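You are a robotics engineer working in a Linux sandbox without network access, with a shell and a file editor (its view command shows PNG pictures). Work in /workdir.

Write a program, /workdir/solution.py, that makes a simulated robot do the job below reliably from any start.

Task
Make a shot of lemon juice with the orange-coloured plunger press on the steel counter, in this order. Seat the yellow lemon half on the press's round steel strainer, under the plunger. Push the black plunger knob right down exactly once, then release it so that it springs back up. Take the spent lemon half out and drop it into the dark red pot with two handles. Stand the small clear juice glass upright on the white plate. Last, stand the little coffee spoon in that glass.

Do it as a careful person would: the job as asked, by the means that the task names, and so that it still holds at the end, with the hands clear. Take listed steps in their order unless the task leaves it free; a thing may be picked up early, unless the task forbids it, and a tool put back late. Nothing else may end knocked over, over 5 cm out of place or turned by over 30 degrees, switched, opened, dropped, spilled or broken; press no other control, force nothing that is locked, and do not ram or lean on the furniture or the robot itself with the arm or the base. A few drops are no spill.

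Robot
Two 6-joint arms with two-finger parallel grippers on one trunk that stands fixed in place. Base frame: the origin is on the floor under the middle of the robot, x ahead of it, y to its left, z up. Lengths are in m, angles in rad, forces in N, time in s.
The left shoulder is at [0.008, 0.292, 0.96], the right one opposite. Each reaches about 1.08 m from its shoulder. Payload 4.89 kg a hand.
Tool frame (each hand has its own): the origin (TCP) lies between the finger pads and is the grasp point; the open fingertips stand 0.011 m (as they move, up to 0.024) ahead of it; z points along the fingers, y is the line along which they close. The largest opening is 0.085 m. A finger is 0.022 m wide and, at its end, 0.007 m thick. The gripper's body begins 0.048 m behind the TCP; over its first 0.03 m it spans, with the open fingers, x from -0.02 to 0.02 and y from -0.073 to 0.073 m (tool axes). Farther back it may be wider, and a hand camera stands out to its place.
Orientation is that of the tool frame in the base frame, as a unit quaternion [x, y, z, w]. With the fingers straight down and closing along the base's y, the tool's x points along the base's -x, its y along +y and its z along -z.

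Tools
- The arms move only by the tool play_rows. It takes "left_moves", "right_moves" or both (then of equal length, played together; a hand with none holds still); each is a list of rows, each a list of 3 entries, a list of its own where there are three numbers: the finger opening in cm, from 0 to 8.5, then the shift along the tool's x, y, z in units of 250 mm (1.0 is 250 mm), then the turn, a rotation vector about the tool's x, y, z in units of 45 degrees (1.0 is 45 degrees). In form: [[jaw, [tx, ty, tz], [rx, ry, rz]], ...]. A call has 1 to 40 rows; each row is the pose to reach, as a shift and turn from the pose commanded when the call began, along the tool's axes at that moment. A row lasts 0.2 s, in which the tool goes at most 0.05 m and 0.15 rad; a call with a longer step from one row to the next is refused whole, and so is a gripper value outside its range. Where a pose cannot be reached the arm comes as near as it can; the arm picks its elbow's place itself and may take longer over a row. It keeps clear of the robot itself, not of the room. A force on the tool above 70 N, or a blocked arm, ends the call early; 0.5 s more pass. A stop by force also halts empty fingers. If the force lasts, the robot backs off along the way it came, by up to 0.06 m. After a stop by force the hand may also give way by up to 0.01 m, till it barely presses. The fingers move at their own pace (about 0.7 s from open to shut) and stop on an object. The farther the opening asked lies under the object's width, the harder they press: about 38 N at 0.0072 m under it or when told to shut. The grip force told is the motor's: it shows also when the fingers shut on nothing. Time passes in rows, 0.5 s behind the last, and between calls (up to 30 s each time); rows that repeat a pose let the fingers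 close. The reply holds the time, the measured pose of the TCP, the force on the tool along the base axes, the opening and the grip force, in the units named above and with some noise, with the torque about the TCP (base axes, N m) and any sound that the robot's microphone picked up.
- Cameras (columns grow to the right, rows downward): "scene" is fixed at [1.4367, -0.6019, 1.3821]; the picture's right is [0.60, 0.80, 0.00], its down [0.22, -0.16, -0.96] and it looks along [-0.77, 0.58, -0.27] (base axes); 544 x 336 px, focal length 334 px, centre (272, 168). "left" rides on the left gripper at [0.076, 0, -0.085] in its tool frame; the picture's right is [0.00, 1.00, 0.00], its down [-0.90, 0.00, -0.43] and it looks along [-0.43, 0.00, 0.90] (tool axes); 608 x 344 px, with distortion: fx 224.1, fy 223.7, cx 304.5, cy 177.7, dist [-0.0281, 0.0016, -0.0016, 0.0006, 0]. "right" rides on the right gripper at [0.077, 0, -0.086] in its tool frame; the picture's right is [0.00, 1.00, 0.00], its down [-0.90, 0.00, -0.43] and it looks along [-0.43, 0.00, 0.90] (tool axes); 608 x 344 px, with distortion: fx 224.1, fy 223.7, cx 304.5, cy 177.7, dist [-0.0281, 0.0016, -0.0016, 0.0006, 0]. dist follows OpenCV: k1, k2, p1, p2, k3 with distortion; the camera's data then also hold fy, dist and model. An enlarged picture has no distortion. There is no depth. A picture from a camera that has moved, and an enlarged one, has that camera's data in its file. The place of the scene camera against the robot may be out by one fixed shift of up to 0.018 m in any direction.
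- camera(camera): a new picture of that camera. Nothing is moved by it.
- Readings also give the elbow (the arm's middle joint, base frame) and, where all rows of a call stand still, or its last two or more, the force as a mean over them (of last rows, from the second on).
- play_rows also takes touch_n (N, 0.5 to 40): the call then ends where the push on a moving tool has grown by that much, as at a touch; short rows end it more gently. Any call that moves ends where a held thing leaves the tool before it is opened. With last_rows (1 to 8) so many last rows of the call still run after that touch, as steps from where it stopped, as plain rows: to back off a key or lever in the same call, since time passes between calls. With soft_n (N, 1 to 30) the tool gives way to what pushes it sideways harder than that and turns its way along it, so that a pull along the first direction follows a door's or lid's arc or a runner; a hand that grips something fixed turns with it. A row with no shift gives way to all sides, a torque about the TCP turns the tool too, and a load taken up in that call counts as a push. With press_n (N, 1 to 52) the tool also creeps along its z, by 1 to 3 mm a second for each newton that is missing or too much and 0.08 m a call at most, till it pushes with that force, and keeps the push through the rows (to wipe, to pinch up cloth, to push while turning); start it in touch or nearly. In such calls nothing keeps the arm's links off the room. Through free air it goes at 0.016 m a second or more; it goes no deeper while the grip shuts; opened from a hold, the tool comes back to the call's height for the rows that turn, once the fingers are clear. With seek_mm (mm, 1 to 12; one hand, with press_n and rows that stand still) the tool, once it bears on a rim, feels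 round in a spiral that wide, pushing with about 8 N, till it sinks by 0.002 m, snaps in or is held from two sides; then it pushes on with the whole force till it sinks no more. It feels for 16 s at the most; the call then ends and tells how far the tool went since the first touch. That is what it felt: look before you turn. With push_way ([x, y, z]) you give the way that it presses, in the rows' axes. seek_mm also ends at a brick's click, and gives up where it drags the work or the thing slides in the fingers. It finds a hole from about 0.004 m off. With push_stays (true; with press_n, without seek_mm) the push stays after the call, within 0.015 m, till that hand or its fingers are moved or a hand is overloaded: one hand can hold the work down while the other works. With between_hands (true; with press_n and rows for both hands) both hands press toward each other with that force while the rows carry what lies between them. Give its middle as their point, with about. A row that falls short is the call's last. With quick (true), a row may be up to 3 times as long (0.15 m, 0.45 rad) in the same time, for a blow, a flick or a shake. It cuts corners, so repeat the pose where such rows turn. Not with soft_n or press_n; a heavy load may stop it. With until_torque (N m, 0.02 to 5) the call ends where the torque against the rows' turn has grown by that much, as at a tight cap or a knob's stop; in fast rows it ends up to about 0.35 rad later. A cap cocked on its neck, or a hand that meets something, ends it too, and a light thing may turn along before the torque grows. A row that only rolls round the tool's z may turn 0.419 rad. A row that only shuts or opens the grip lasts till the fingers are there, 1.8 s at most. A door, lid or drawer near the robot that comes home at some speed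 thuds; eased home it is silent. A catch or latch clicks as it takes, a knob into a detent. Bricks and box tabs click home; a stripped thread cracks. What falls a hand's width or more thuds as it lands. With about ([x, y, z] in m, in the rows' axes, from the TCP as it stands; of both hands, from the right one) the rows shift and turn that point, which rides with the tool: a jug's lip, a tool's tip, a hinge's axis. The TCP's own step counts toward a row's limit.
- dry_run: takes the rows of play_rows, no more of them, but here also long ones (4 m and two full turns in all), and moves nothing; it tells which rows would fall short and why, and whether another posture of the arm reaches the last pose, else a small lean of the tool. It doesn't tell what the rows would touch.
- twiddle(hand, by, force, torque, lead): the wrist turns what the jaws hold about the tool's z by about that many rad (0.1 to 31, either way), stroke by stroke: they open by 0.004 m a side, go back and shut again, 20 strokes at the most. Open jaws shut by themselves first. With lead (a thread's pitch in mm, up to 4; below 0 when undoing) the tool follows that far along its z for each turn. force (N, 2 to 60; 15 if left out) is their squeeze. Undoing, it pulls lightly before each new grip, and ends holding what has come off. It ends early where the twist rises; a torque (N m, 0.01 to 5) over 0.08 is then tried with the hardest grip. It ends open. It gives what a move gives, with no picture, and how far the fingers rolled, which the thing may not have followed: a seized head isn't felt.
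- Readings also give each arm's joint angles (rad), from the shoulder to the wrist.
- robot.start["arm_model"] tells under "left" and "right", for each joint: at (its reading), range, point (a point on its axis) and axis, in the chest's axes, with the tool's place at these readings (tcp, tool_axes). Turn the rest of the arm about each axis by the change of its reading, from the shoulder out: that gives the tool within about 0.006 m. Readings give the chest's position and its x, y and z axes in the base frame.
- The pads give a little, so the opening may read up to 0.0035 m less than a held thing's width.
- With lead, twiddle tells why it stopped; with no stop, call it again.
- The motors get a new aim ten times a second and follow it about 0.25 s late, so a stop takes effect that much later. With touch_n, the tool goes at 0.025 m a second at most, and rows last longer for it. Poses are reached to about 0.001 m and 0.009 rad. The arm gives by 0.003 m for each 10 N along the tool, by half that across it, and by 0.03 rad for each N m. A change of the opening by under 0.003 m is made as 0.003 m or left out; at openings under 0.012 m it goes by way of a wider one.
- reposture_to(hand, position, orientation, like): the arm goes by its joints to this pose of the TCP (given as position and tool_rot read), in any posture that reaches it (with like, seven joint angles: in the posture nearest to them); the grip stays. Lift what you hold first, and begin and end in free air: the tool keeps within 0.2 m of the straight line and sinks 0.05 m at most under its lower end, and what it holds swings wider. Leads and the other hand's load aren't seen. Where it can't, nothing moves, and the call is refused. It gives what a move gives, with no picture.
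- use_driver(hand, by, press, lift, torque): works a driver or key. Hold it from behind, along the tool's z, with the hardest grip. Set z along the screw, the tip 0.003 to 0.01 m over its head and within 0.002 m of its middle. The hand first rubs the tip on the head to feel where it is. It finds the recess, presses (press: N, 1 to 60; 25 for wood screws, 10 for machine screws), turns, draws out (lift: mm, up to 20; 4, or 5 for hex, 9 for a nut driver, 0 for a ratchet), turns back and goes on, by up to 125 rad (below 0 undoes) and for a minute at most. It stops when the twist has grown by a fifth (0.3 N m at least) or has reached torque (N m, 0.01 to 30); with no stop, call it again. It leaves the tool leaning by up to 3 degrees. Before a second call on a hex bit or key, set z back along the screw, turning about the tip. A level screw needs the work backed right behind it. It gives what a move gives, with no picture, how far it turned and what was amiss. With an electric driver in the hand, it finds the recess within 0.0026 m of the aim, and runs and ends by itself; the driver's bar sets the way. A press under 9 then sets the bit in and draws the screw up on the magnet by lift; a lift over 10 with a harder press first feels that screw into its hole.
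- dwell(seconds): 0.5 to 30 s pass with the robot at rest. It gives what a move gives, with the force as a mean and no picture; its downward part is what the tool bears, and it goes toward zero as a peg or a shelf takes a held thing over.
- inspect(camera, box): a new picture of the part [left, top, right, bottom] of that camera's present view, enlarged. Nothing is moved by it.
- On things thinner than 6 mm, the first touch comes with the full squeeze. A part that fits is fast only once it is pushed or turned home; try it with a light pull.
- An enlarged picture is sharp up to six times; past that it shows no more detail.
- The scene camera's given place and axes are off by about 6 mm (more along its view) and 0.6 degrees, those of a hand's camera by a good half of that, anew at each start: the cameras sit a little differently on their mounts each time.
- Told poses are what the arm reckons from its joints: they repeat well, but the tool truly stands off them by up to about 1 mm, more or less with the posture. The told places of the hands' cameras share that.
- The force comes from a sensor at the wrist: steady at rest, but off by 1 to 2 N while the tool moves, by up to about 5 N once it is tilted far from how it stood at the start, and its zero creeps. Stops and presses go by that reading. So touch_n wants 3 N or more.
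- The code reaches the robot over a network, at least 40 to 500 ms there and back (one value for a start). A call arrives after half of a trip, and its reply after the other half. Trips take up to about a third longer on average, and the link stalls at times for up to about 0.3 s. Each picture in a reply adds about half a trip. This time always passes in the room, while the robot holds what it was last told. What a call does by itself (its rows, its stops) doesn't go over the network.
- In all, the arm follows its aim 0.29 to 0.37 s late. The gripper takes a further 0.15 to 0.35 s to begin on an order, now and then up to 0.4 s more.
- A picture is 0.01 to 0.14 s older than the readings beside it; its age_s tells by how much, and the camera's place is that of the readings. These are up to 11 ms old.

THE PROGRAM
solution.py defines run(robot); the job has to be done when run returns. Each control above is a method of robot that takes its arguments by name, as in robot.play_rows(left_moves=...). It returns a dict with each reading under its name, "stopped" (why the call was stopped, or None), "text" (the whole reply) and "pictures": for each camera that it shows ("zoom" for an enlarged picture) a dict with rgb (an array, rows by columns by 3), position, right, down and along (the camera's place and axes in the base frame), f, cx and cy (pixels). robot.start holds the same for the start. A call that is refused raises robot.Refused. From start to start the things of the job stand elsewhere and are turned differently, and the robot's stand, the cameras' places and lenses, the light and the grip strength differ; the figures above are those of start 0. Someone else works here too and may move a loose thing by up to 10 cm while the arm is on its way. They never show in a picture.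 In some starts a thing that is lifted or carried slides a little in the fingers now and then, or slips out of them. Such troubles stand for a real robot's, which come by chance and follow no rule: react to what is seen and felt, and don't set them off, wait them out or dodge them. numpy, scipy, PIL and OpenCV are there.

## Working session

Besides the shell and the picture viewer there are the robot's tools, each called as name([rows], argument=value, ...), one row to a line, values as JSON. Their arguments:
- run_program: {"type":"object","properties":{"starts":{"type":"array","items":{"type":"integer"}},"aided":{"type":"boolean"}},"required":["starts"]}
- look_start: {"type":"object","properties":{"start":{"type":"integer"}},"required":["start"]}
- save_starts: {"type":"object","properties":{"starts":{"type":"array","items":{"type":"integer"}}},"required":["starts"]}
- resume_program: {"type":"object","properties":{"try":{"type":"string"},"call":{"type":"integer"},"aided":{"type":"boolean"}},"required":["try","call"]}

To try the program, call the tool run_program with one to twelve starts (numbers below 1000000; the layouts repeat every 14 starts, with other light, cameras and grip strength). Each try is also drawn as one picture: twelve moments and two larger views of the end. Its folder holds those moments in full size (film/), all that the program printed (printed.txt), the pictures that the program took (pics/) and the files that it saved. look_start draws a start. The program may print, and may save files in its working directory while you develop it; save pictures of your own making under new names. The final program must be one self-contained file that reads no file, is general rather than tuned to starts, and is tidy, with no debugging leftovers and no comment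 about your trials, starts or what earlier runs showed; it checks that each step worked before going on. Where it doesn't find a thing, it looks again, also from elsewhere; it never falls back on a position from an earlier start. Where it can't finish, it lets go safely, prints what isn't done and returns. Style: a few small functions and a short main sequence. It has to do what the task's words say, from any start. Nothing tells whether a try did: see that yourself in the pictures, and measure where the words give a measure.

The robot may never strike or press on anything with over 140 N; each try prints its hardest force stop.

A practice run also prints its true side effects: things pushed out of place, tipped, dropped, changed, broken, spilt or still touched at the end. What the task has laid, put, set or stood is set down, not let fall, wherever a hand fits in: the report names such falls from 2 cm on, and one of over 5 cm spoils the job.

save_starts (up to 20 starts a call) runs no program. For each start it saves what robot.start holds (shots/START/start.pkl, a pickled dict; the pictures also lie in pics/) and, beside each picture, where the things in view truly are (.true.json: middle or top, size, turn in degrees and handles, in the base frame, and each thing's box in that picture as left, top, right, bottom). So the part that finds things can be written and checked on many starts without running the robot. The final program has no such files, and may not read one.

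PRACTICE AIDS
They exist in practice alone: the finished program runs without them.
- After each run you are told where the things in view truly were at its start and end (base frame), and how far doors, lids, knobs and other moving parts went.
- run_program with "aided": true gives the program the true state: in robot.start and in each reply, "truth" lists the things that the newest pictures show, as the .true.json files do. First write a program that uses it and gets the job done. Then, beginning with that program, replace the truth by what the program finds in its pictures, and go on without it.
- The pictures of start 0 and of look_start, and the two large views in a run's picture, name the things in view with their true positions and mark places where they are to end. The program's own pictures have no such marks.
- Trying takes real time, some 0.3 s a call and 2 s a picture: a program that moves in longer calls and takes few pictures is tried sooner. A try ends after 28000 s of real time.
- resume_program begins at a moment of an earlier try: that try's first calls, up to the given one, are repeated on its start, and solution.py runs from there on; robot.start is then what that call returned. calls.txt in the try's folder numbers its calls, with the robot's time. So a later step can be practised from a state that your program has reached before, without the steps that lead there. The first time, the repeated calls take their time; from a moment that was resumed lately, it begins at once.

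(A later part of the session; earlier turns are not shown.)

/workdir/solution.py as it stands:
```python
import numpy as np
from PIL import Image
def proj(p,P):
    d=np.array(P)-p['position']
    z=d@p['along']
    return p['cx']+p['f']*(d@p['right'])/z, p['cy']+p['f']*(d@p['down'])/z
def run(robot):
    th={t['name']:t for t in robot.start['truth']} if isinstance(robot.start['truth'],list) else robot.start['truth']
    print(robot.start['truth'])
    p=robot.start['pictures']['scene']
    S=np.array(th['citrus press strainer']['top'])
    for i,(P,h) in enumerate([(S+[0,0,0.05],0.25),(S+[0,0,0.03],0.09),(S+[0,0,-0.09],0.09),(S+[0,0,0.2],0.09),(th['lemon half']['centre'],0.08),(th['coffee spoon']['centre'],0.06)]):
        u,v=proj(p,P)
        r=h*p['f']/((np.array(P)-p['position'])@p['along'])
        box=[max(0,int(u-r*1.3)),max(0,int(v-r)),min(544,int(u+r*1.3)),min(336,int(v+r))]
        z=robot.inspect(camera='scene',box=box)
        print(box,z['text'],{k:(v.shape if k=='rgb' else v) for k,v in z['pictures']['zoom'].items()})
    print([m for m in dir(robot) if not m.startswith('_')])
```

run_program(starts=[10,8], aided=true)

```text
start 10: the program ran to its end; ended at 1 s after 6 calls; force stops 0; side effects: none; picture: runs/002_start10/film.png
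truly, at the start (base frame, m): lemon half middle [1.022, -0.218, 0.902], turned 9.0 degrees; citrus press strainer top [0.93, -0.01, 1.034], turned 90.0 degrees; citrus press plunger middle [0.93, -0.01, 1.193], slid to -0.0 (shut 0.0, open 0.086); enamel pot middle [0.866, 0.32, 0.94], turned -103.0 degrees; small glass middle [0.93, -0.01, 0.942], turned -90.0 degrees; serving platter middle [0.982, -0.225, 0.894], turned 9.0 degrees; coffee spoon middle [0.894, -0.507, 0.885], turned 38.0 degrees
truly, at the end (base frame, m): lemon half middle [1.022, -0.218, 0.902], turned 9.0 degrees; citrus press strainer top [0.93, -0.01, 1.034], turned 90.0 degrees; citrus press plunger middle [0.93, -0.01, 1.193], slid to -0.0 (shut 0.0, open 0.086); enamel pot middle [0.866, 0.32, 0.94], turned -103.0 degrees; small glass middle [0.93, -0.01, 0.942], turned -90.0 degrees; serving platter middle [0.982, -0.225, 0.894], turned 9.0 degrees; coffee spoon middle [0.894, -0.507, 0.885], turned 38.0 degrees
truly, parts that move: citrus press plunger slides from 0 (shut) to 86 (open) mm: -0 at the start, -0 to -0 on the way, -0 at the end
e': [0.866, 0.32, 0.94], 'size': [0.29, 0.2, 0.12], 'yaw': -103.0, 'tilt': 0, 'foot_top_z': [0.88, 1.0]}, {'name': 'small glass', 'centre': [0.93, -0.01, 0.942], 'size': [0.066, 0.066, 0.1], 'yaw': -90.0, 'tilt': 0, 'foot_top_z': [0.892, 0.992]}, {'name': 'serving platter', 'centre': [0.982, -0.225, 0.894], 'size': [0.22, 0.209, 0.028], 'yaw': 9.0, 'tilt': 0, 'foot_top_z': [0.88, 0.908]}, {'name': 'coffee spoon', 'centre': [0.894, -0.507, 0.885], 'size': [0.119, 0.025, 0.01], 'yaw': 38.0, 'tilt': 0, 'foot_top_z': [0.88, 0.89]}]
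[238, 39, 456, 207] 2.00 times; it has an f, cx and cy of its own {'position': array([ 0.954 , -1.0231,  1.3152]), 'right': array([0.9697, 0.2441, 0.    ]), 'down': array([ 0.0861, -0.3419, -0.9358]), 'along': array([-0.2285,  0.9075, -0.3525]), 'f': 675.1, 'cx': 122.0, 'cy': 258.0, 'age_s': 0.118, 'rgb': (336, 544, 3)}
[307, 100, 385, 160] 5.60 times; it has an f, cx and cy of its own {'position': array([ 0.954 , -1.0231,  1.3152]), 'right': array([0.9697, 0.2441, 0.    ]), 'down': array([ 0.0861, -0.3419, -0.9358]), 'along': array([-0.2285,  0.9075, -0.3525]), 'f': 1890.4, 'cx': -142.4, 'cy': 380.8, 'age_s': 0.108, 'rgb': (336, 544, 3)}
[306, 138, 381, 196] 5.79 times; it has an f, cx and cy of its own {'position': array([ 0.954 , -1.0231,  1.3152]), 'right': array([0.9697, 0.2441, 0.    ]), 'down': array([ 0.0861, -0.3419, -0.9358]), 'along': array([-0.2285,  0.9075, -0.3525]), 'f': 1955.6, 'cx': -142.2, 'cy': 173.8, 'age_s': 0.108, 'rgb': (336, 544, 3)}
[309, 39, 392, 103] 5.25 times; it has an f, cx and cy of its own {'position': array([ 0.954 , -1.0231,  1.3152]), 'right': array([0.9697, 0.2441, 0.    ]), 'down': array([ 0.0861, -0.3419, -0.9358]), 'along': array([-0.2285,  0.9075, -0.3525]), 'f': 1772.3, 'cx': -140.1, 'cy': 677.2, 'age_s': 0.109, 'rgb': (336, 544, 3)}
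[334, 182, 415, 245] 5.33 times; it has an f, cx and cy of its own {'position': array([ 0.954 , -1.0231,  1.3152]), 'right': array([0.9697, 0.2441, 0.    ]), 'down': array([ 0.0861, -0.3419, -0.9358]), 'along': array([-0.2285,  0.9075, -0.3525]), 'f': 1800.4, 'cx': -274.7, 'cy': -74.7, 'age_s': 0.099, 'rgb': (336, 544, 3)}
[266, 253, 349, 317] 5.25 times; it has an f, cx and cy of its own {'position': array([ 0.954 , -1.0231,  1.3152]), 'right': array([0.9697, 0.2441, 0.    ]), 'down': array([ 0.0861, -0.3419, -0.9358]), 'along': array([-0.2285,  0.9075, -0.3525]), 'f': 1772.3, 'cx': 85.6, 'cy': -446.2, 'age_s': 0.089, 'rgb': (336, 544, 3)}
['Refused', 'start']

start 8: the program ran to its end; ended at 2 s after 6 calls; force stops 0; side effects: none; picture: runs/002_start8/film.png
truly, at the start (base frame, m): lemon half middle [0.864, -0.049, 0.902], turned 79.0 degrees; citrus press strainer top [0.98, 0.09, 1.034], turned 90.0 degrees; citrus press plunger middle [0.98, 0.09, 1.193], slid to -0.0 (shut 0.0, open 0.086); enamel pot middle [0.898, 0.327, 0.94], turned 34.0 degrees; small glass middle [0.933, 0.098, 0.942], turned 11.0 degrees; serving platter middle [0.856, -0.088, 0.894], turned 79.0 degrees; coffee spoon middle [0.846, -0.351, 0.885], turned -83.0 degrees
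truly, at the end (base frame, m): lemon half middle [0.864, -0.049, 0.902], turned 79.0 degrees; citrus press strainer top [0.98, 0.09, 1.034], turned 90.0 degrees; citrus press plunger middle [0.98, 0.09, 1.193], slid to -0.0 (shut 0.0, open 0.086); enamel pot middle [0.898, 0.327, 0.94], turned 34.0 degrees; small glass middle [0.933, 0.098, 0.942], turned 11.0 degrees; serving platter middle [0.856, -0.088, 0.894], turned 79.0 degrees; coffee spoon middle [0.846, -0.351, 0.885], turned -83.0 degrees
truly, parts that move: citrus press plunger slides from 0 (shut) to 86 (open) mm: -0 at the start, -0 to -0 on the way, -0 at the end
tre': [0.898, 0.327, 0.94], 'size': [0.29, 0.2, 0.12], 'yaw': 34.0, 'tilt': 0, 'foot_top_z': [0.88, 1.0]}, {'name': 'small glass', 'centre': [0.933, 0.098, 0.942], 'size': [0.066, 0.066, 0.1], 'yaw': 11.0, 'tilt': 0, 'foot_top_z': [0.892, 0.992]}, {'name': 'serving platter', 'centre': [0.856, -0.088, 0.894], 'size': [0.22, 0.209, 0.028], 'yaw': 79.0, 'tilt': 0, 'foot_top_z': [0.88, 0.908]}, {'name': 'coffee spoon', 'centre': [0.846, -0.351, 0.885], 'size': [0.119, 0.025, 0.01], 'yaw': -83.0, 'tilt': 0, 'foot_top_z': [0.88, 0.89]}]
[184, 49, 544, 328] 1.20 times; it has an f, cx and cy of its own {'position': array([ 1.5719, -0.2907,  1.3629]), 'right': array([0.3233, 0.9463, 0.    ]), 'down': array([ 0.3133, -0.107 , -0.9436]), 'along': array([-0.8929,  0.3051, -0.3311]), 'f': 495.6, 'cx': 216.4, 'cy': 143.3, 'age_s': 0.102, 'rgb': (336, 544, 3)}
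[300, 149, 430, 248] 3.39 times; it has an f, cx and cy of its own {'position': array([ 1.5719, -0.2907,  1.3629]), 'right': array([0.3233, 0.9463, 0.    ]), 'down': array([ 0.3133, -0.107 , -0.9436]), 'along': array([-0.8929,  0.3051, -0.3311]), 'f': 1396.7, 'cx': -43.6, 'cy': 64.5, 'age_s': 0.059, 'rgb': (336, 544, 3)}
[299, 209, 422, 304] 3.54 times; it has an f, cx and cy of its own {'position': array([ 1.5719, -0.2907,  1.3629]), 'right': array([0.3233, 0.9463, 0.    ]), 'down': array([ 0.3133, -0.107 , -0.9436]), 'along': array([-0.8929,  0.3051, -0.3311]), 'f': 1455.5, 'cx': -41.0, 'cy': -145.0, 'age_s': 0.063, 'rgb': (336, 544, 3)}
[303, 51, 443, 159] 3.11 times; it has an f, cx and cy of its own {'position': array([ 1.5719, -0.2907,  1.3629]), 'right': array([0.3233, 0.9463, 0.    ]), 'down': array([ 0.3133, -0.107 , -0.9436]), 'along': array([-0.8929,  0.3051, -0.3311]), 'f': 1280.3, 'cx': -42.2, 'cy': 364.0, 'age_s': 0.076, 'rgb': (336, 544, 3)}
[222, 219, 321, 296] 4.36 times; it has an f, cx and cy of its own {'position': array([ 1.5719, -0.2907,  1.3629]), 'right': array([0.3233, 0.9463, 0.    ]), 'down': array([ 0.3133, -0.107 , -0.9436]), 'along': array([-0.8929,  0.3051, -0.3311]), 'f': 1795.8, 'cx': 274.2, 'cy': -222.5, 'age_s': 0.09, 'rgb': (336, 544, 3)}
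[78, 256, 160, 319] 5.33 times; it has an f, cx and cy of its own {'position': array([ 1.5719, -0.2907,  1.3629]), 'right': array([0.3233, 0.9463, 0.    ]), 'down': array([ 0.3133, -0.107 , -0.9436]), 'along': array([-0.8929,  0.3051, -0.3311]), 'f': 2194.9, 'cx': 1088.0, 'cy': -469.3, 'age_s': 0.094, 'rgb': (336, 544, 3)}
['Refused', 'start']
```

```bash
cd /workdir && ls runs/002_start10 runs/002_start10/* && cat > mont.py <<'E'
import sys
from PIL import Image
out=sys.argv[1]; cols=int(sys.argv[2]); fs=sys.argv[3:]
ims=[Image.open(f).convert('RGB') for f in fs]
w=max(i.width for i in ims); h=max(i.height for i in ims)
W=Image.new('RGB',(w*cols,h*((len(ims)+cols-1)//cols)))
for k,i in enumerate(ims): W.paste(i,(w*(k%cols),h*(k//cols)))
W.save(out)
E
python3 mont.py /tmp/m.png 3 runs/002_start10/pics/*zoom*.png; python3 mont.py /tmp/m2.png 3 runs/002_start8/pics/*zoom*.png
```

```text
runs/002_start10/calls.txt
runs/002_start10/film.png
runs/002_start10/printed.txt
runs/002_start10/solution.py

runs/002_start10:
calls.txt
film
film.png
pics
printed.txt
solution.py

runs/002_start10/film:
00_0s.png
01_0s.png
02_0s.png
03_0s.png
04_0s.png
05_0s.png
06_1s.png
07_1s.png
08_1s.png
09_1s.png
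10_1s.png
11_1s.png

runs/002_start10/pics:
000_left.json
000_left.png
000_right.json
000_right.png
000_scene.json
000_scene.png
001_zoom.json
001_zoom.png
002_zoom.json
002_zoom.png
003_zoom.json
003_zoom.png
004_zoom.json
004_zoom.png
005_zoom.json
005_zoom.png
006_zoom.json
006_zoom.png
```

View /tmp/m.png

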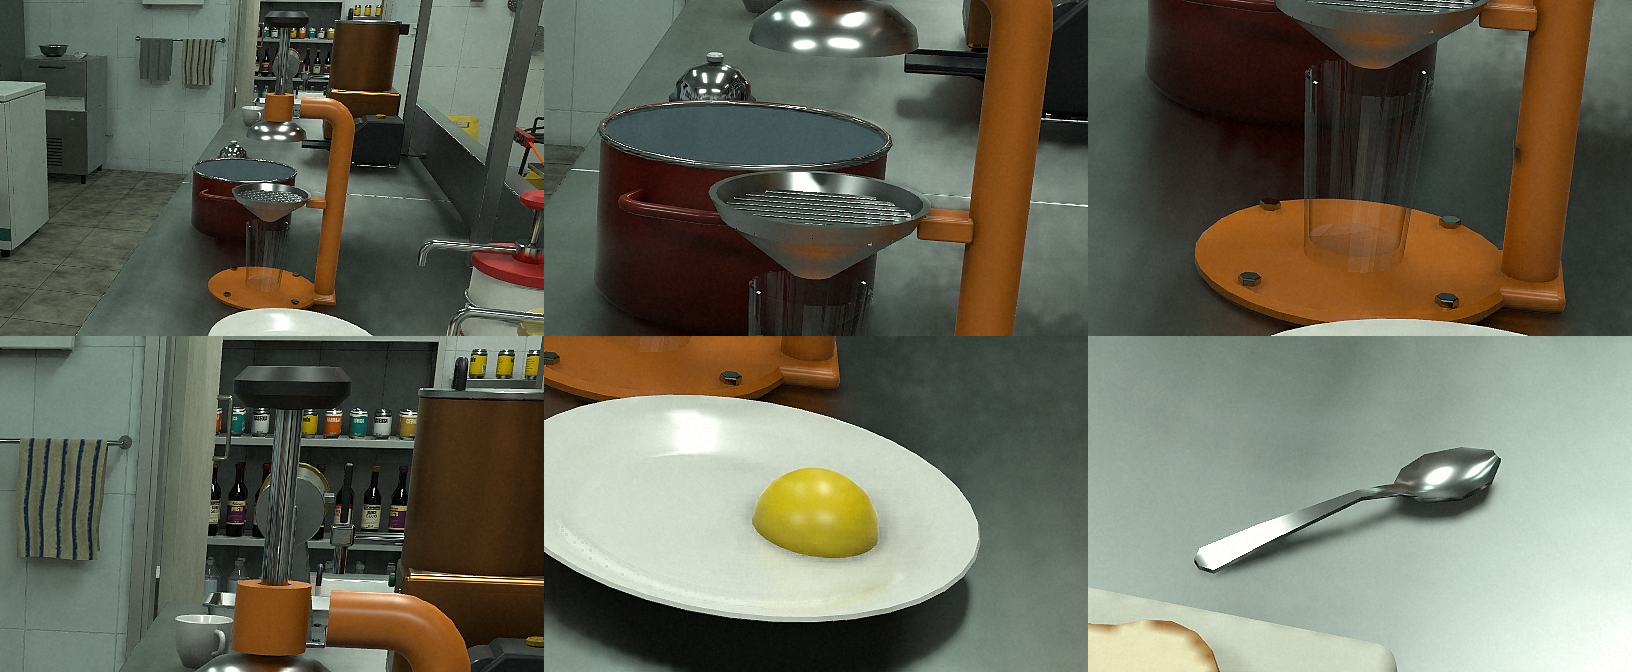

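View /tmp/m2.png

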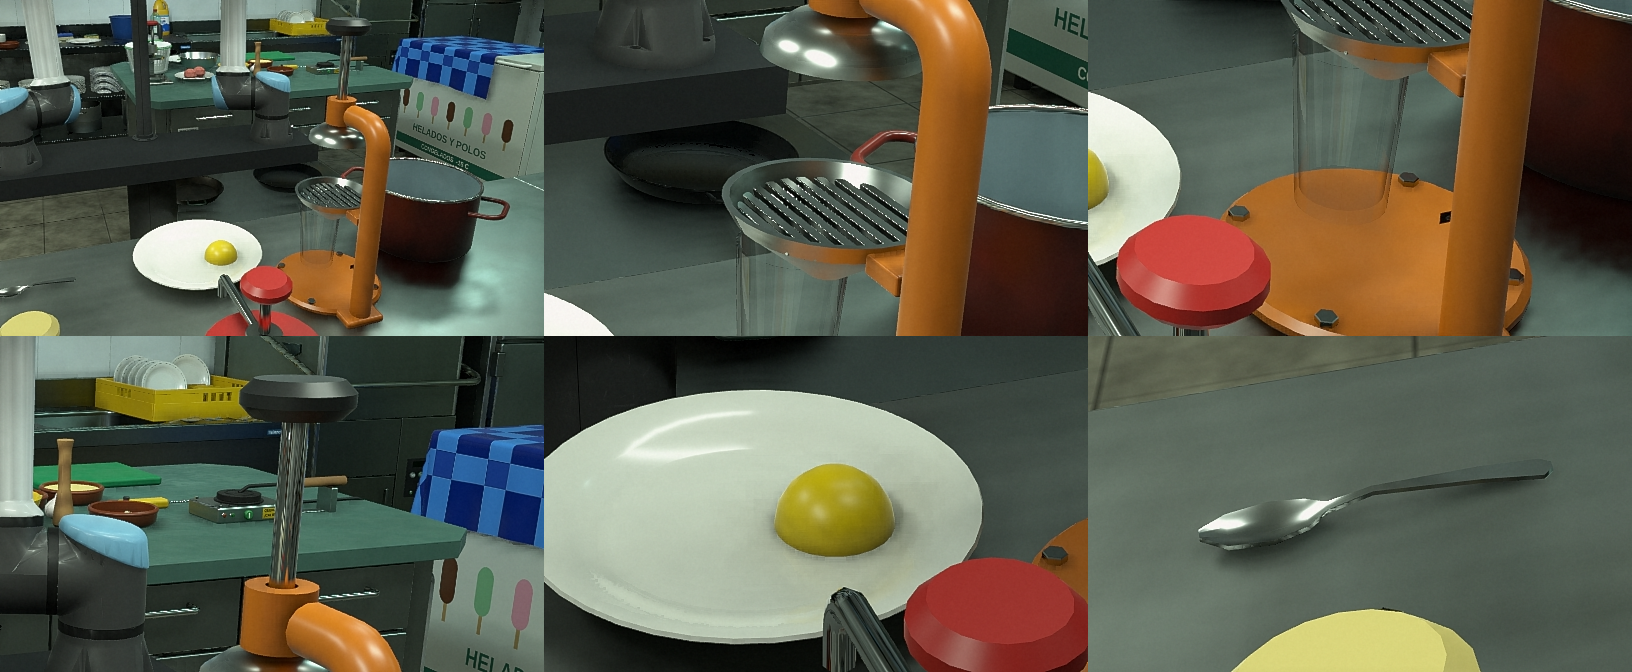

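```bash
cd /workdir && cat > meas.py <<'E'
import json,numpy as np
def cam(f):
    c=json.load(open(f)); return {k:(np.array(v) if isinstance(v,list) else v) for k,v in c.items()}
def ray(c,u,v):
    d=c['along']+c['right']*(u-c['cx'])/c['f']+c['down']*(v-c['cy'])/c['f']; return d/np.linalg.norm(d)
def onplane(c,u,v,P):
    n=np.array(P,float)-c['position']; n[2]=0; n/=np.linalg.norm(n)
    d=ray(c,u,v); t=((np.array(P)-c['position'])@n)/(d@n); X=c['position']+t*d
    s=np.array([n[1],-n[0],0])
    return round((X-P)@s,4), round(X[2],4)
def onz(c,u,v,z):
    d=ray(c,u,v); return (c['position']+d*(z-c['position'][2])/d[2]).round(4)
if __name__=='__main__':
    P=np.array([0.93,-0.01,1])
    c=cam('runs/002_start10/pics/002_zoom.json')
    for n,(u,v) in dict(rimL=(709,195),rimR=(931,201),tip=(812,274),cupL=(749,37),cupR=(917,41),glassL=(749,280),glassR=(872,284),postL=(975,200),postR=(1035,200),gr=(820,208)).items():
        print(n,onplane(c,u-544,v,P))
    c=cam('runs/002_start10/pics/003_zoom.json')
    for n,(u,v) in dict(gTL=(1305,68),gTR=(1433,70),gBL=(1304,246),gBR=(1406,250),baseL=(1195,255),tip=(1371,64)).items():
        print(n,onplane(c,u-1088,v,P))
    for u,v in ((1269,201),(1451,219),(1248,276),(1447,297)): print('bolt',onz(c,u-1088,v,0.896))
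    c=cam('runs/002_start10/pics/004_zoom.json')
    for n,(u,v) in dict(kL=(234,380),kR=(351,382),kT=(292,367),kB=(292,408),collarT=(274,586),collarB=(272,650),cL=(237,600),cR=(310,600)).items():
        print(n,onplane(c,u,v-336,P))
    print('---')
    P=np.array([0.98,0.09,1])
    c=cam('runs/002_start8/pics/002_zoom.json')
    for n,(u,v) in dict(rimL=(722,196),cupL=(761,50),).items():
        print(n,onplane(c,u-544,v,P))
    c=cam('runs/002_start8/pics/004_zoom.json')
    for n,(u,v) in dict(kL=(239,396),kR=(358,400),kT=(299,383),collarT=(283,586)).items():
        print(n,onplane(c,u,v-336,P))
    c=cam('runs/002_start8/pics/003_zoom.json')
    for u,v in ((1237,212),(1408,178),(1326,316),(1515,275)): print('bolt',onz(c,u-1088,v,0.896))
E
python3 meas.py
```

```text
rimL (np.float64(-0.0578), np.float64(1.0465))
rimR (np.float64(0.0591), np.float64(1.0501))
tip (np.float64(0.0004), np.float64(1.0054))
cupL (np.float64(-0.0418), np.float64(1.1333))
cupR (np.float64(0.044), np.float64(1.1347))
glassL (np.float64(-0.0333), np.float64(0.9996))
glassR (np.float64(0.0326), np.float64(1.0019))
postL (np.float64(0.0815), np.float64(1.052))
postR (np.float64(0.1117), np.float64(1.0538))
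gr (np.float64(0.0018), np.float64(1.0428))
gTL (np.float64(-0.0334), np.float64(1.0004))
gTR (np.float64(0.0328), np.float64(1.004))
gBL (np.float64(-0.0274), np.float64(0.8981))
gBR (np.float64(0.0273), np.float64(0.9008))
baseL (np.float64(-0.0869), np.float64(0.8872))
tip (np.float64(0.0007), np.float64(1.005))
bolt [0.8771 0.0585 0.896 ]
bolt [0.9809 0.0555 0.896 ]
bolt [ 0.8766 -0.0546  0.896 ]
bolt [ 0.9799 -0.0567  0.896 ]
kL (np.float64(-0.0271), np.float64(1.2982))
kR (np.float64(0.0328), np.float64(1.2974))
kT (np.float64(0.0022), np.float64(1.3047))
kB (np.float64(0.0039), np.float64(1.2844))
collarT (np.float64(0.0021), np.float64(1.1924))
collarB (np.float64(0.0038), np.float64(1.1578))
cL (np.float64(-0.0172), np.float64(1.1843))
cR (np.float64(0.0218), np.float64(1.1854))
---
rimL (np.float64(-0.0494), np.float64(1.043))
cupL (np.float64(-0.0337), np.float64(1.1284))
kL (np.float64(-0.0216), np.float64(1.2908))
kR (np.float64(0.0386), np.float64(1.2903))
kT (np.float64(0.0084), np.float64(1.2982))
collarT (np.float64(0.0092), np.float64(1.19))
bolt [0.9296 0.0433 0.896 ]
bolt [0.9299 0.1551 0.896 ]
bolt [1.0296 0.0447 0.896 ]
bolt [1.0314 0.1569 0.896 ]
```

```bash
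cd /workdir && mkdir -p dev && cat > dev/base.py <<'E'
import numpy as np
import cv2
from scipy.spatial.transform import Rotation as Rot

UP = np.array([0.0, 0.0, 1.0])

def unit(v):
    return np.asarray(v, float) / np.linalg.norm(v)

def heading(a):
    return np.array([np.cos(a), np.sin(a), 0.0])

def aim(azimuth, pitch, camera_up=True):
    """Tool axes for fingers that point along azimuth, pitch below level, and close level."""
    z = heading(azimuth) * np.cos(pitch) - UP * np.sin(pitch)
    x = (heading(azimuth) * np.sin(pitch) + UP * np.cos(pitch)) * (1 if camera_up else -1)
    return np.column_stack([x, np.cross(z, x), z])

class Arm:
    def __init__(self, robot, side):
        self.robot, self.side, self.jaw = robot, side, 0.085
        self.read(robot.start)

    def read(self, r):
        s = self.side
        self.reply = r
        self.p = np.array(r[s + '_position'])
        self.R = Rot.from_quat(r[s + '_tool_rot']).as_matrix()
        self.q = np.array(r[s + '_joint angles'])
        self.force = np.array(r[s + '_contact_force'])
        self.width = r[s + '_gripper_width']
        return r

    def rows(self, poses, jaw):
        return [[float(jaw * 100), (self.R.T @ (p - self.p) / 0.25).tolist(),
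                 (Rot.from_matrix(self.R.T @ R).as_rotvec() / (np.pi / 4)).tolist()] for p, R in poses]

    def play(self, poses, jaw=None, **kw):
        if jaw is not None:
            self.jaw = jaw
        for i in range(0, len(poses), 20):
            r = self.read(self.robot.play_rows(**{self.side + '_moves': self.rows(poses[i:i + 20], self.jaw)}, **kw))
            if r['stopped']:
                break
        return r

    def line(self, p, R=None, step=0.04, turn=0.13, start=None):
        p0, R0 = start or (self.p, self.R)
        R = R0 if R is None else R
        v = Rot.from_matrix(R0.T @ R).as_rotvec()
        n = int(max(1, np.ceil(np.linalg.norm(p - p0) / step), np.ceil(np.linalg.norm(v) / turn)))
        return [(p0 + (p - p0) * t, R0 @ Rot.from_rotvec(v * t).as_matrix()) for t in np.arange(1, n + 1) / n]

    def go(self, p, R=None, jaw=None, step=0.04, **kw):
        return self.play(self.line(np.asarray(p, float), R, step), jaw, **kw)

def project(pic, P):
    d = np.asarray(P) - pic['position']
    z = d @ pic['along']
    return np.stack([pic['cx'] + pic['f'] * (d @ pic['right']) / z, pic['cy'] + pic['f'] * (d @ pic['down']) / z], -1)

def zoom(robot, camera, pic, P, h):
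    u, v = project(pic, P)
    H, W = pic['rgb'].shape[:2]
    r = h * pic['f'] / ((np.array(P) - pic['position']) @ pic['along'])
    box = [max(0, int(u - r * W / H)), max(0, int(v - r)), min(W, int(u + r * W / H)), min(H, int(v + r))]
    return robot.inspect(camera=camera, box=box)['pictures']['zoom']
E
cat > dev/e1.py <<'E'
def run(robot):
    a=Arm(robot,'right')
    sc=robot.start['pictures']['scene']
    P=np.array([0.62,-0.35,1.15])
    az=np.arctan2(P[1]-sc['position'][1],P[0]-sc['position'][0])-np.pi/2
    for k,(yaw,jaw) in enumerate([(az,0.085),(az-np.pi/2,0.085),(az-np.pi/2,0.058),(az-np.pi/2,0.0)]):
        r=a.go(P,aim(yaw,np.pi/2,False),jaw)
        r=a.play([(a.p,a.R)]*5)
        print(r['text'],list(r['pictures']))
        zoom(robot,'scene',sc,P+[0,0,0.07],0.11)
        if k==0: zoom(robot,'scene',sc,P+[0,0,0.09]+a.R[:,0]*0.05,0.06)
        if k==1: zoom(robot,'scene',sc,P+[0,0,0.15],0.2)
E
cat dev/base.py dev/e1.py > solution.py
```

```text
(no output)
```

run_program(starts=[10], aided=true)

```text
start 10: the program ran to its end; ended at 16 s after 14 calls; force stops 0; side effects: none; picture: runs/003_start10/film.png
truly, at the start (base frame, m): lemon half middle [1.022, -0.218, 0.902], turned 9.0 degrees; citrus press strainer top [0.93, -0.01, 1.034], turned 90.0 degrees; citrus press plunger middle [0.93, -0.01, 1.193], slid to -0.0 (shut 0.0, open 0.086); enamel pot middle [0.866, 0.32, 0.94], turned -103.0 degrees; small glass middle [0.93, -0.01, 0.942], turned -90.0 degrees; serving platter middle [0.982, -0.225, 0.894], turned 9.0 degrees; coffee spoon middle [0.894, -0.507, 0.885], turned 38.0 degrees
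truly, at the end (base frame, m): lemon half middle [1.022, -0.218, 0.902], turned 9.0 degrees; citrus press strainer top [0.93, -0.01, 1.034], turned 90.0 degrees; citrus press plunger middle [0.93, -0.01, 1.193], slid to -0.0 (shut 0.0, open 0.086); enamel pot middle [0.866, 0.32, 0.94], turned -103.0 degrees; small glass middle [0.93, -0.01, 0.942], turned -90.0 degrees; serving platter middle [0.982, -0.225, 0.894], turned 9.0 degrees; coffee spoon middle [0.894, -0.507, 0.885], turned 38.0 degrees; slice of bread middle [0.819, -0.66, 0.907]
truly, parts that move: citrus press plunger slides from 0 (shut) to 86 (open) mm: -0 at the start, -0 to -0 on the way, -0 at the end
 [0.4, 0.0, 0.0]
left_mean force: [0.05, 0.04, 0.04]
left_ft_torque: [0.01, 0.07, 0.0]
left_gripper_width: 0.0852
left_grasp_force: 0.1
left_joint angles: [0.476, -0.04, 0.0, 1.077, 1.037, 1.571, 0.476]
left_elbow: [0.0421, 0.421, 1.3849]
right_position: [0.6198, -0.3495, 1.1499]
right_tool_rot: [0.527, 0.85, 0.0, -0.001]
right_contact_force: [-0.2, 0.0, -0.1]
right_mean force: [-0.35, 0.13, 0.0]
right_ft_torque: [0.01, -0.03, 0.0]
right_gripper_width: 0.0852
right_grasp_force: 0.0
right_joint angles: [-0.115, 0.134, 0.0, 1.408, 1.541, 1.571, 0.997]
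right_elbow: [0.1169, -0.4201, 1.3812]
right joints allow a turn about the tool's z of: [1.92, -4.014]
chest position: [-0.0, 0.0, 0.9598]
chest axes: [[1.0, 0.0, 0.0], [0.0, 1.0, 0.0], [0.0, 0.0, 1.0]] []
t: 12.8
left_position: [0.3726, 0.1082, 1.3418]
left_tool_rot: [-0.001, 1.0, 0.0, 0.0]
left_contact_force: [0.3, 0.3, 0.0]
left_mean force: [0.12, 0.06, 0.07]
left_ft_torque: [-0.03, 0.05, -0.01]
left_gripper_width: 0.0852
left_grasp_force: 0.0
left_joint angles: [0.476, -0.04, 0.0, 1.077, 1.037, 1.571, 0.476]
left_elbow: [0.0421, 0.421, 1.3849]
right_position: [0.6201, -0.3506, 1.1501]
right_tool_rot: [0.527, 0.85, 0.0, -0.001]
right_contact_force: [-0.3, 0.3, 0.1]
right_mean force: [-0.48, 0.23, 0.13]
right_ft_torque: [-0.04, -0.04, 0.0]
right_gripper_width: 0.0584
right_grasp_force: 0.0
right_joint angles: [-0.117, 0.134, 0.0, 1.408, 1.541, 1.571, 0.995]
right_elbow: [0.1169, -0.4201, 1.3812]
right joints allow a turn about the tool's z of: [1.92, -4.014]
chest position: [-0.0, 0.0, 0.9598]
chest axes: [[1.0, 0.0, 0.0], [0.0, 1.0, 0.0], [0.0, 0.0, 1.0]] []
t: 16.2
left_position: [0.3726, 0.1082, 1.3419]
left_tool_rot: [-0.001, 1.0, 0.0, 0.0]
left_contact_force: [0.1, 0.1, 0.1]
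left_mean force: [0.34, 0.06, 0.2]
left_ft_torque: [-0.01, 0.02, -0.01]
left_gripper_width: 0.0852
left_grasp_force: 0.1
left_joint angles: [0.476, -0.04, 0.0, 1.077, 1.037, 1.571, 0.476]
left_elbow: [0.0421, 0.421, 1.3849]
right_position: [0.6201, -0.3498, 1.1499]
right_tool_rot: [0.527, 0.85, 0.0, 0.005]
right_contact_force: [-0.3, 0.1, 0.3]
right_mean force: [-0.17, 0.17, 0.23]
right_ft_torque: [-0.02, -0.04, 0.0]
right_gripper_width: 0.0
right_grasp_force: 22.8
right_joint angles: [-0.113, 0.129, 0.0, 1.417, 1.555, 1.576, 0.998]
right_elbow: [0.115, -0.4189, 1.381]
right joints allow a turn about the tool's z of: [1.92, -4.014]
chest position: [-0.0, 0.0, 0.9598]
chest axes: [[1.0, 0.0, 0.0], [0.0, 1.0, 0.0], [0.0, 0.0, 1.0]] []
```

```bash
cd /workdir && cat runs/003_start10/calls.txt | cut -c1-200; ls runs/003_start10/pics; python3 mont.py /tmp/m.png 3 runs/003_start10/pics/*zoom*.png
```

```text
1 2.7 s play_rows
2 4.3 s play_rows
3 4.4 s inspect
4 4.5 s inspect
5 7.8 s play_rows
6 9.4 s play_rows
7 9.5 s inspect
8 9.6 s inspect
9 11.1 s play_rows
10 12.8 s play_rows
11 12.8 s inspect
12 14.5 s play_rows
13 16.2 s play_rows
14 16.2 s inspect
000_left.json
000_left.png
000_right.json
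000_right.png
000_scene.json
000_scene.png
003_zoom.json
003_zoom.png
004_zoom.json
004_zoom.png
008_zoom.json
008_zoom.png
009_zoom.json
009_zoom.png
012_zoom.json
012_zoom.png
016_zoom.json
016_zoom.png
```

View /tmp/m.png

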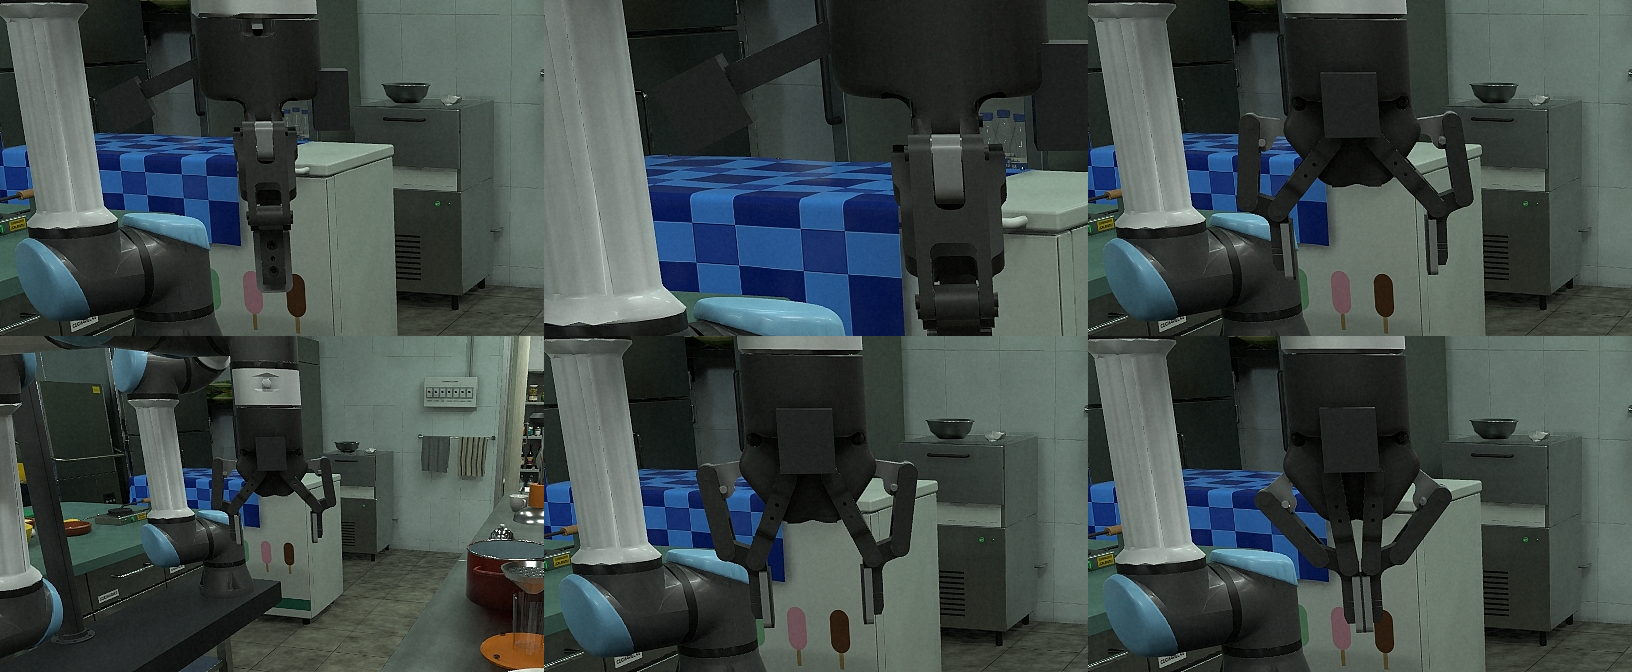

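```bash
cd /workdir && python3 - <<'E'
from meas import *
from PIL import Image
P=np.array([0.62,-0.35,1.15])
c=cam('runs/003_start10/pics/003_zoom.json')
for n,(u,v) in dict(tipL=(256,291),tipR=(292,291),padtop=(274,228),knL=(247,215),knR=(292,215),k2L=(236,128),k2R=(298,128),bodyL=(203,95),bodyR=(318,95),bodytopL=(196,15),bodytopR=(320,15),boxTL=(320,68),boxTR=(349,68),boxBR=(349,130),camA=(97,95),camB=(136,76),camC=(156,112),camD=(116,132),stalkA=(192,60),stalkB=(195,80)).items():
    a,b=onplane(c,u,v,P); print(n,a,round(b-1.15,4))
for f,pts in (('008',dict(tipL=(1297-1088,276),tipR=(1427-1088,274),oL=(1241-1088,200),oR=(1473-1088,200),palm=(1360-1088,186),boxL=(1321-1088,100),boxR=(1378-1088,100))),('012',dict(tipL=(775-544,627-336),tipR=(862-544,624-336),tipLo=(757-544,618-336),oL=(700-544,475-336),oR=(917-544,475-336),k=(722-544,555-336))),('016',dict(tip=(1364-1088,632-336),oL=(1257-1088,497-336),oR=(1451-1088,497-336)))):
    c=cam(f'runs/003_start10/pics/{f}_zoom.json')
    for n,(u,v) in pts.items():
        a,b=onplane(c,u,v,P); print(f,n,a,round(b-1.15,4))
im=np.array(Image.open('runs/003_start10/pics/003_zoom.png').convert('RGB')).astype(float)
Image.fromarray((np.clip(im/120,0,1)**0.7*255).astype('uint8')).crop((60,0,400,336)).resize((1020,1008),Image.LANCZOS).save('/tmp/m.png')
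E
```

```text
tipL -0.0183 -0.0091
tipR 0.0056 -0.0104
padtop -0.0031 0.0329
knL -0.0199 0.0422
knR 0.0092 0.0411
k2L -0.0221 0.0979
k2R 0.017 0.0971
bodyL -0.0406 0.1184
bodyR 0.0312 0.1175
bodytopL -0.0401 0.1658
bodytopR 0.0355 0.1658
boxTL 0.0335 0.134
boxTR 0.0519 0.1338
boxBR 0.0498 0.0952
camA -0.1041 0.1193
camB -0.0797 0.1303
camC -0.0702 0.1086
camD -0.0956 0.0969
stalkA -0.0452 0.1395
stalkB -0.0445 0.1275
008 tipL -0.048 0.0026
008 tipR 0.0379 -0.0001
008 oL -0.0781 0.0539
008 oR 0.0715 0.049
008 palm -0.0023 0.0605
008 boxL -0.0224 0.1151
008 boxR 0.0132 0.1146
012 tipL -0.0347 -0.0083
012 tipR 0.0232 -0.0091
012 tipLo -0.0458 -0.0016
012 oL -0.072 0.0921
012 oR 0.0652 0.0891
012 k -0.0639 0.0411
016 tip -0.0053 -0.0133
016 oL -0.0656 0.0782
016 oR 0.058 0.0751
```

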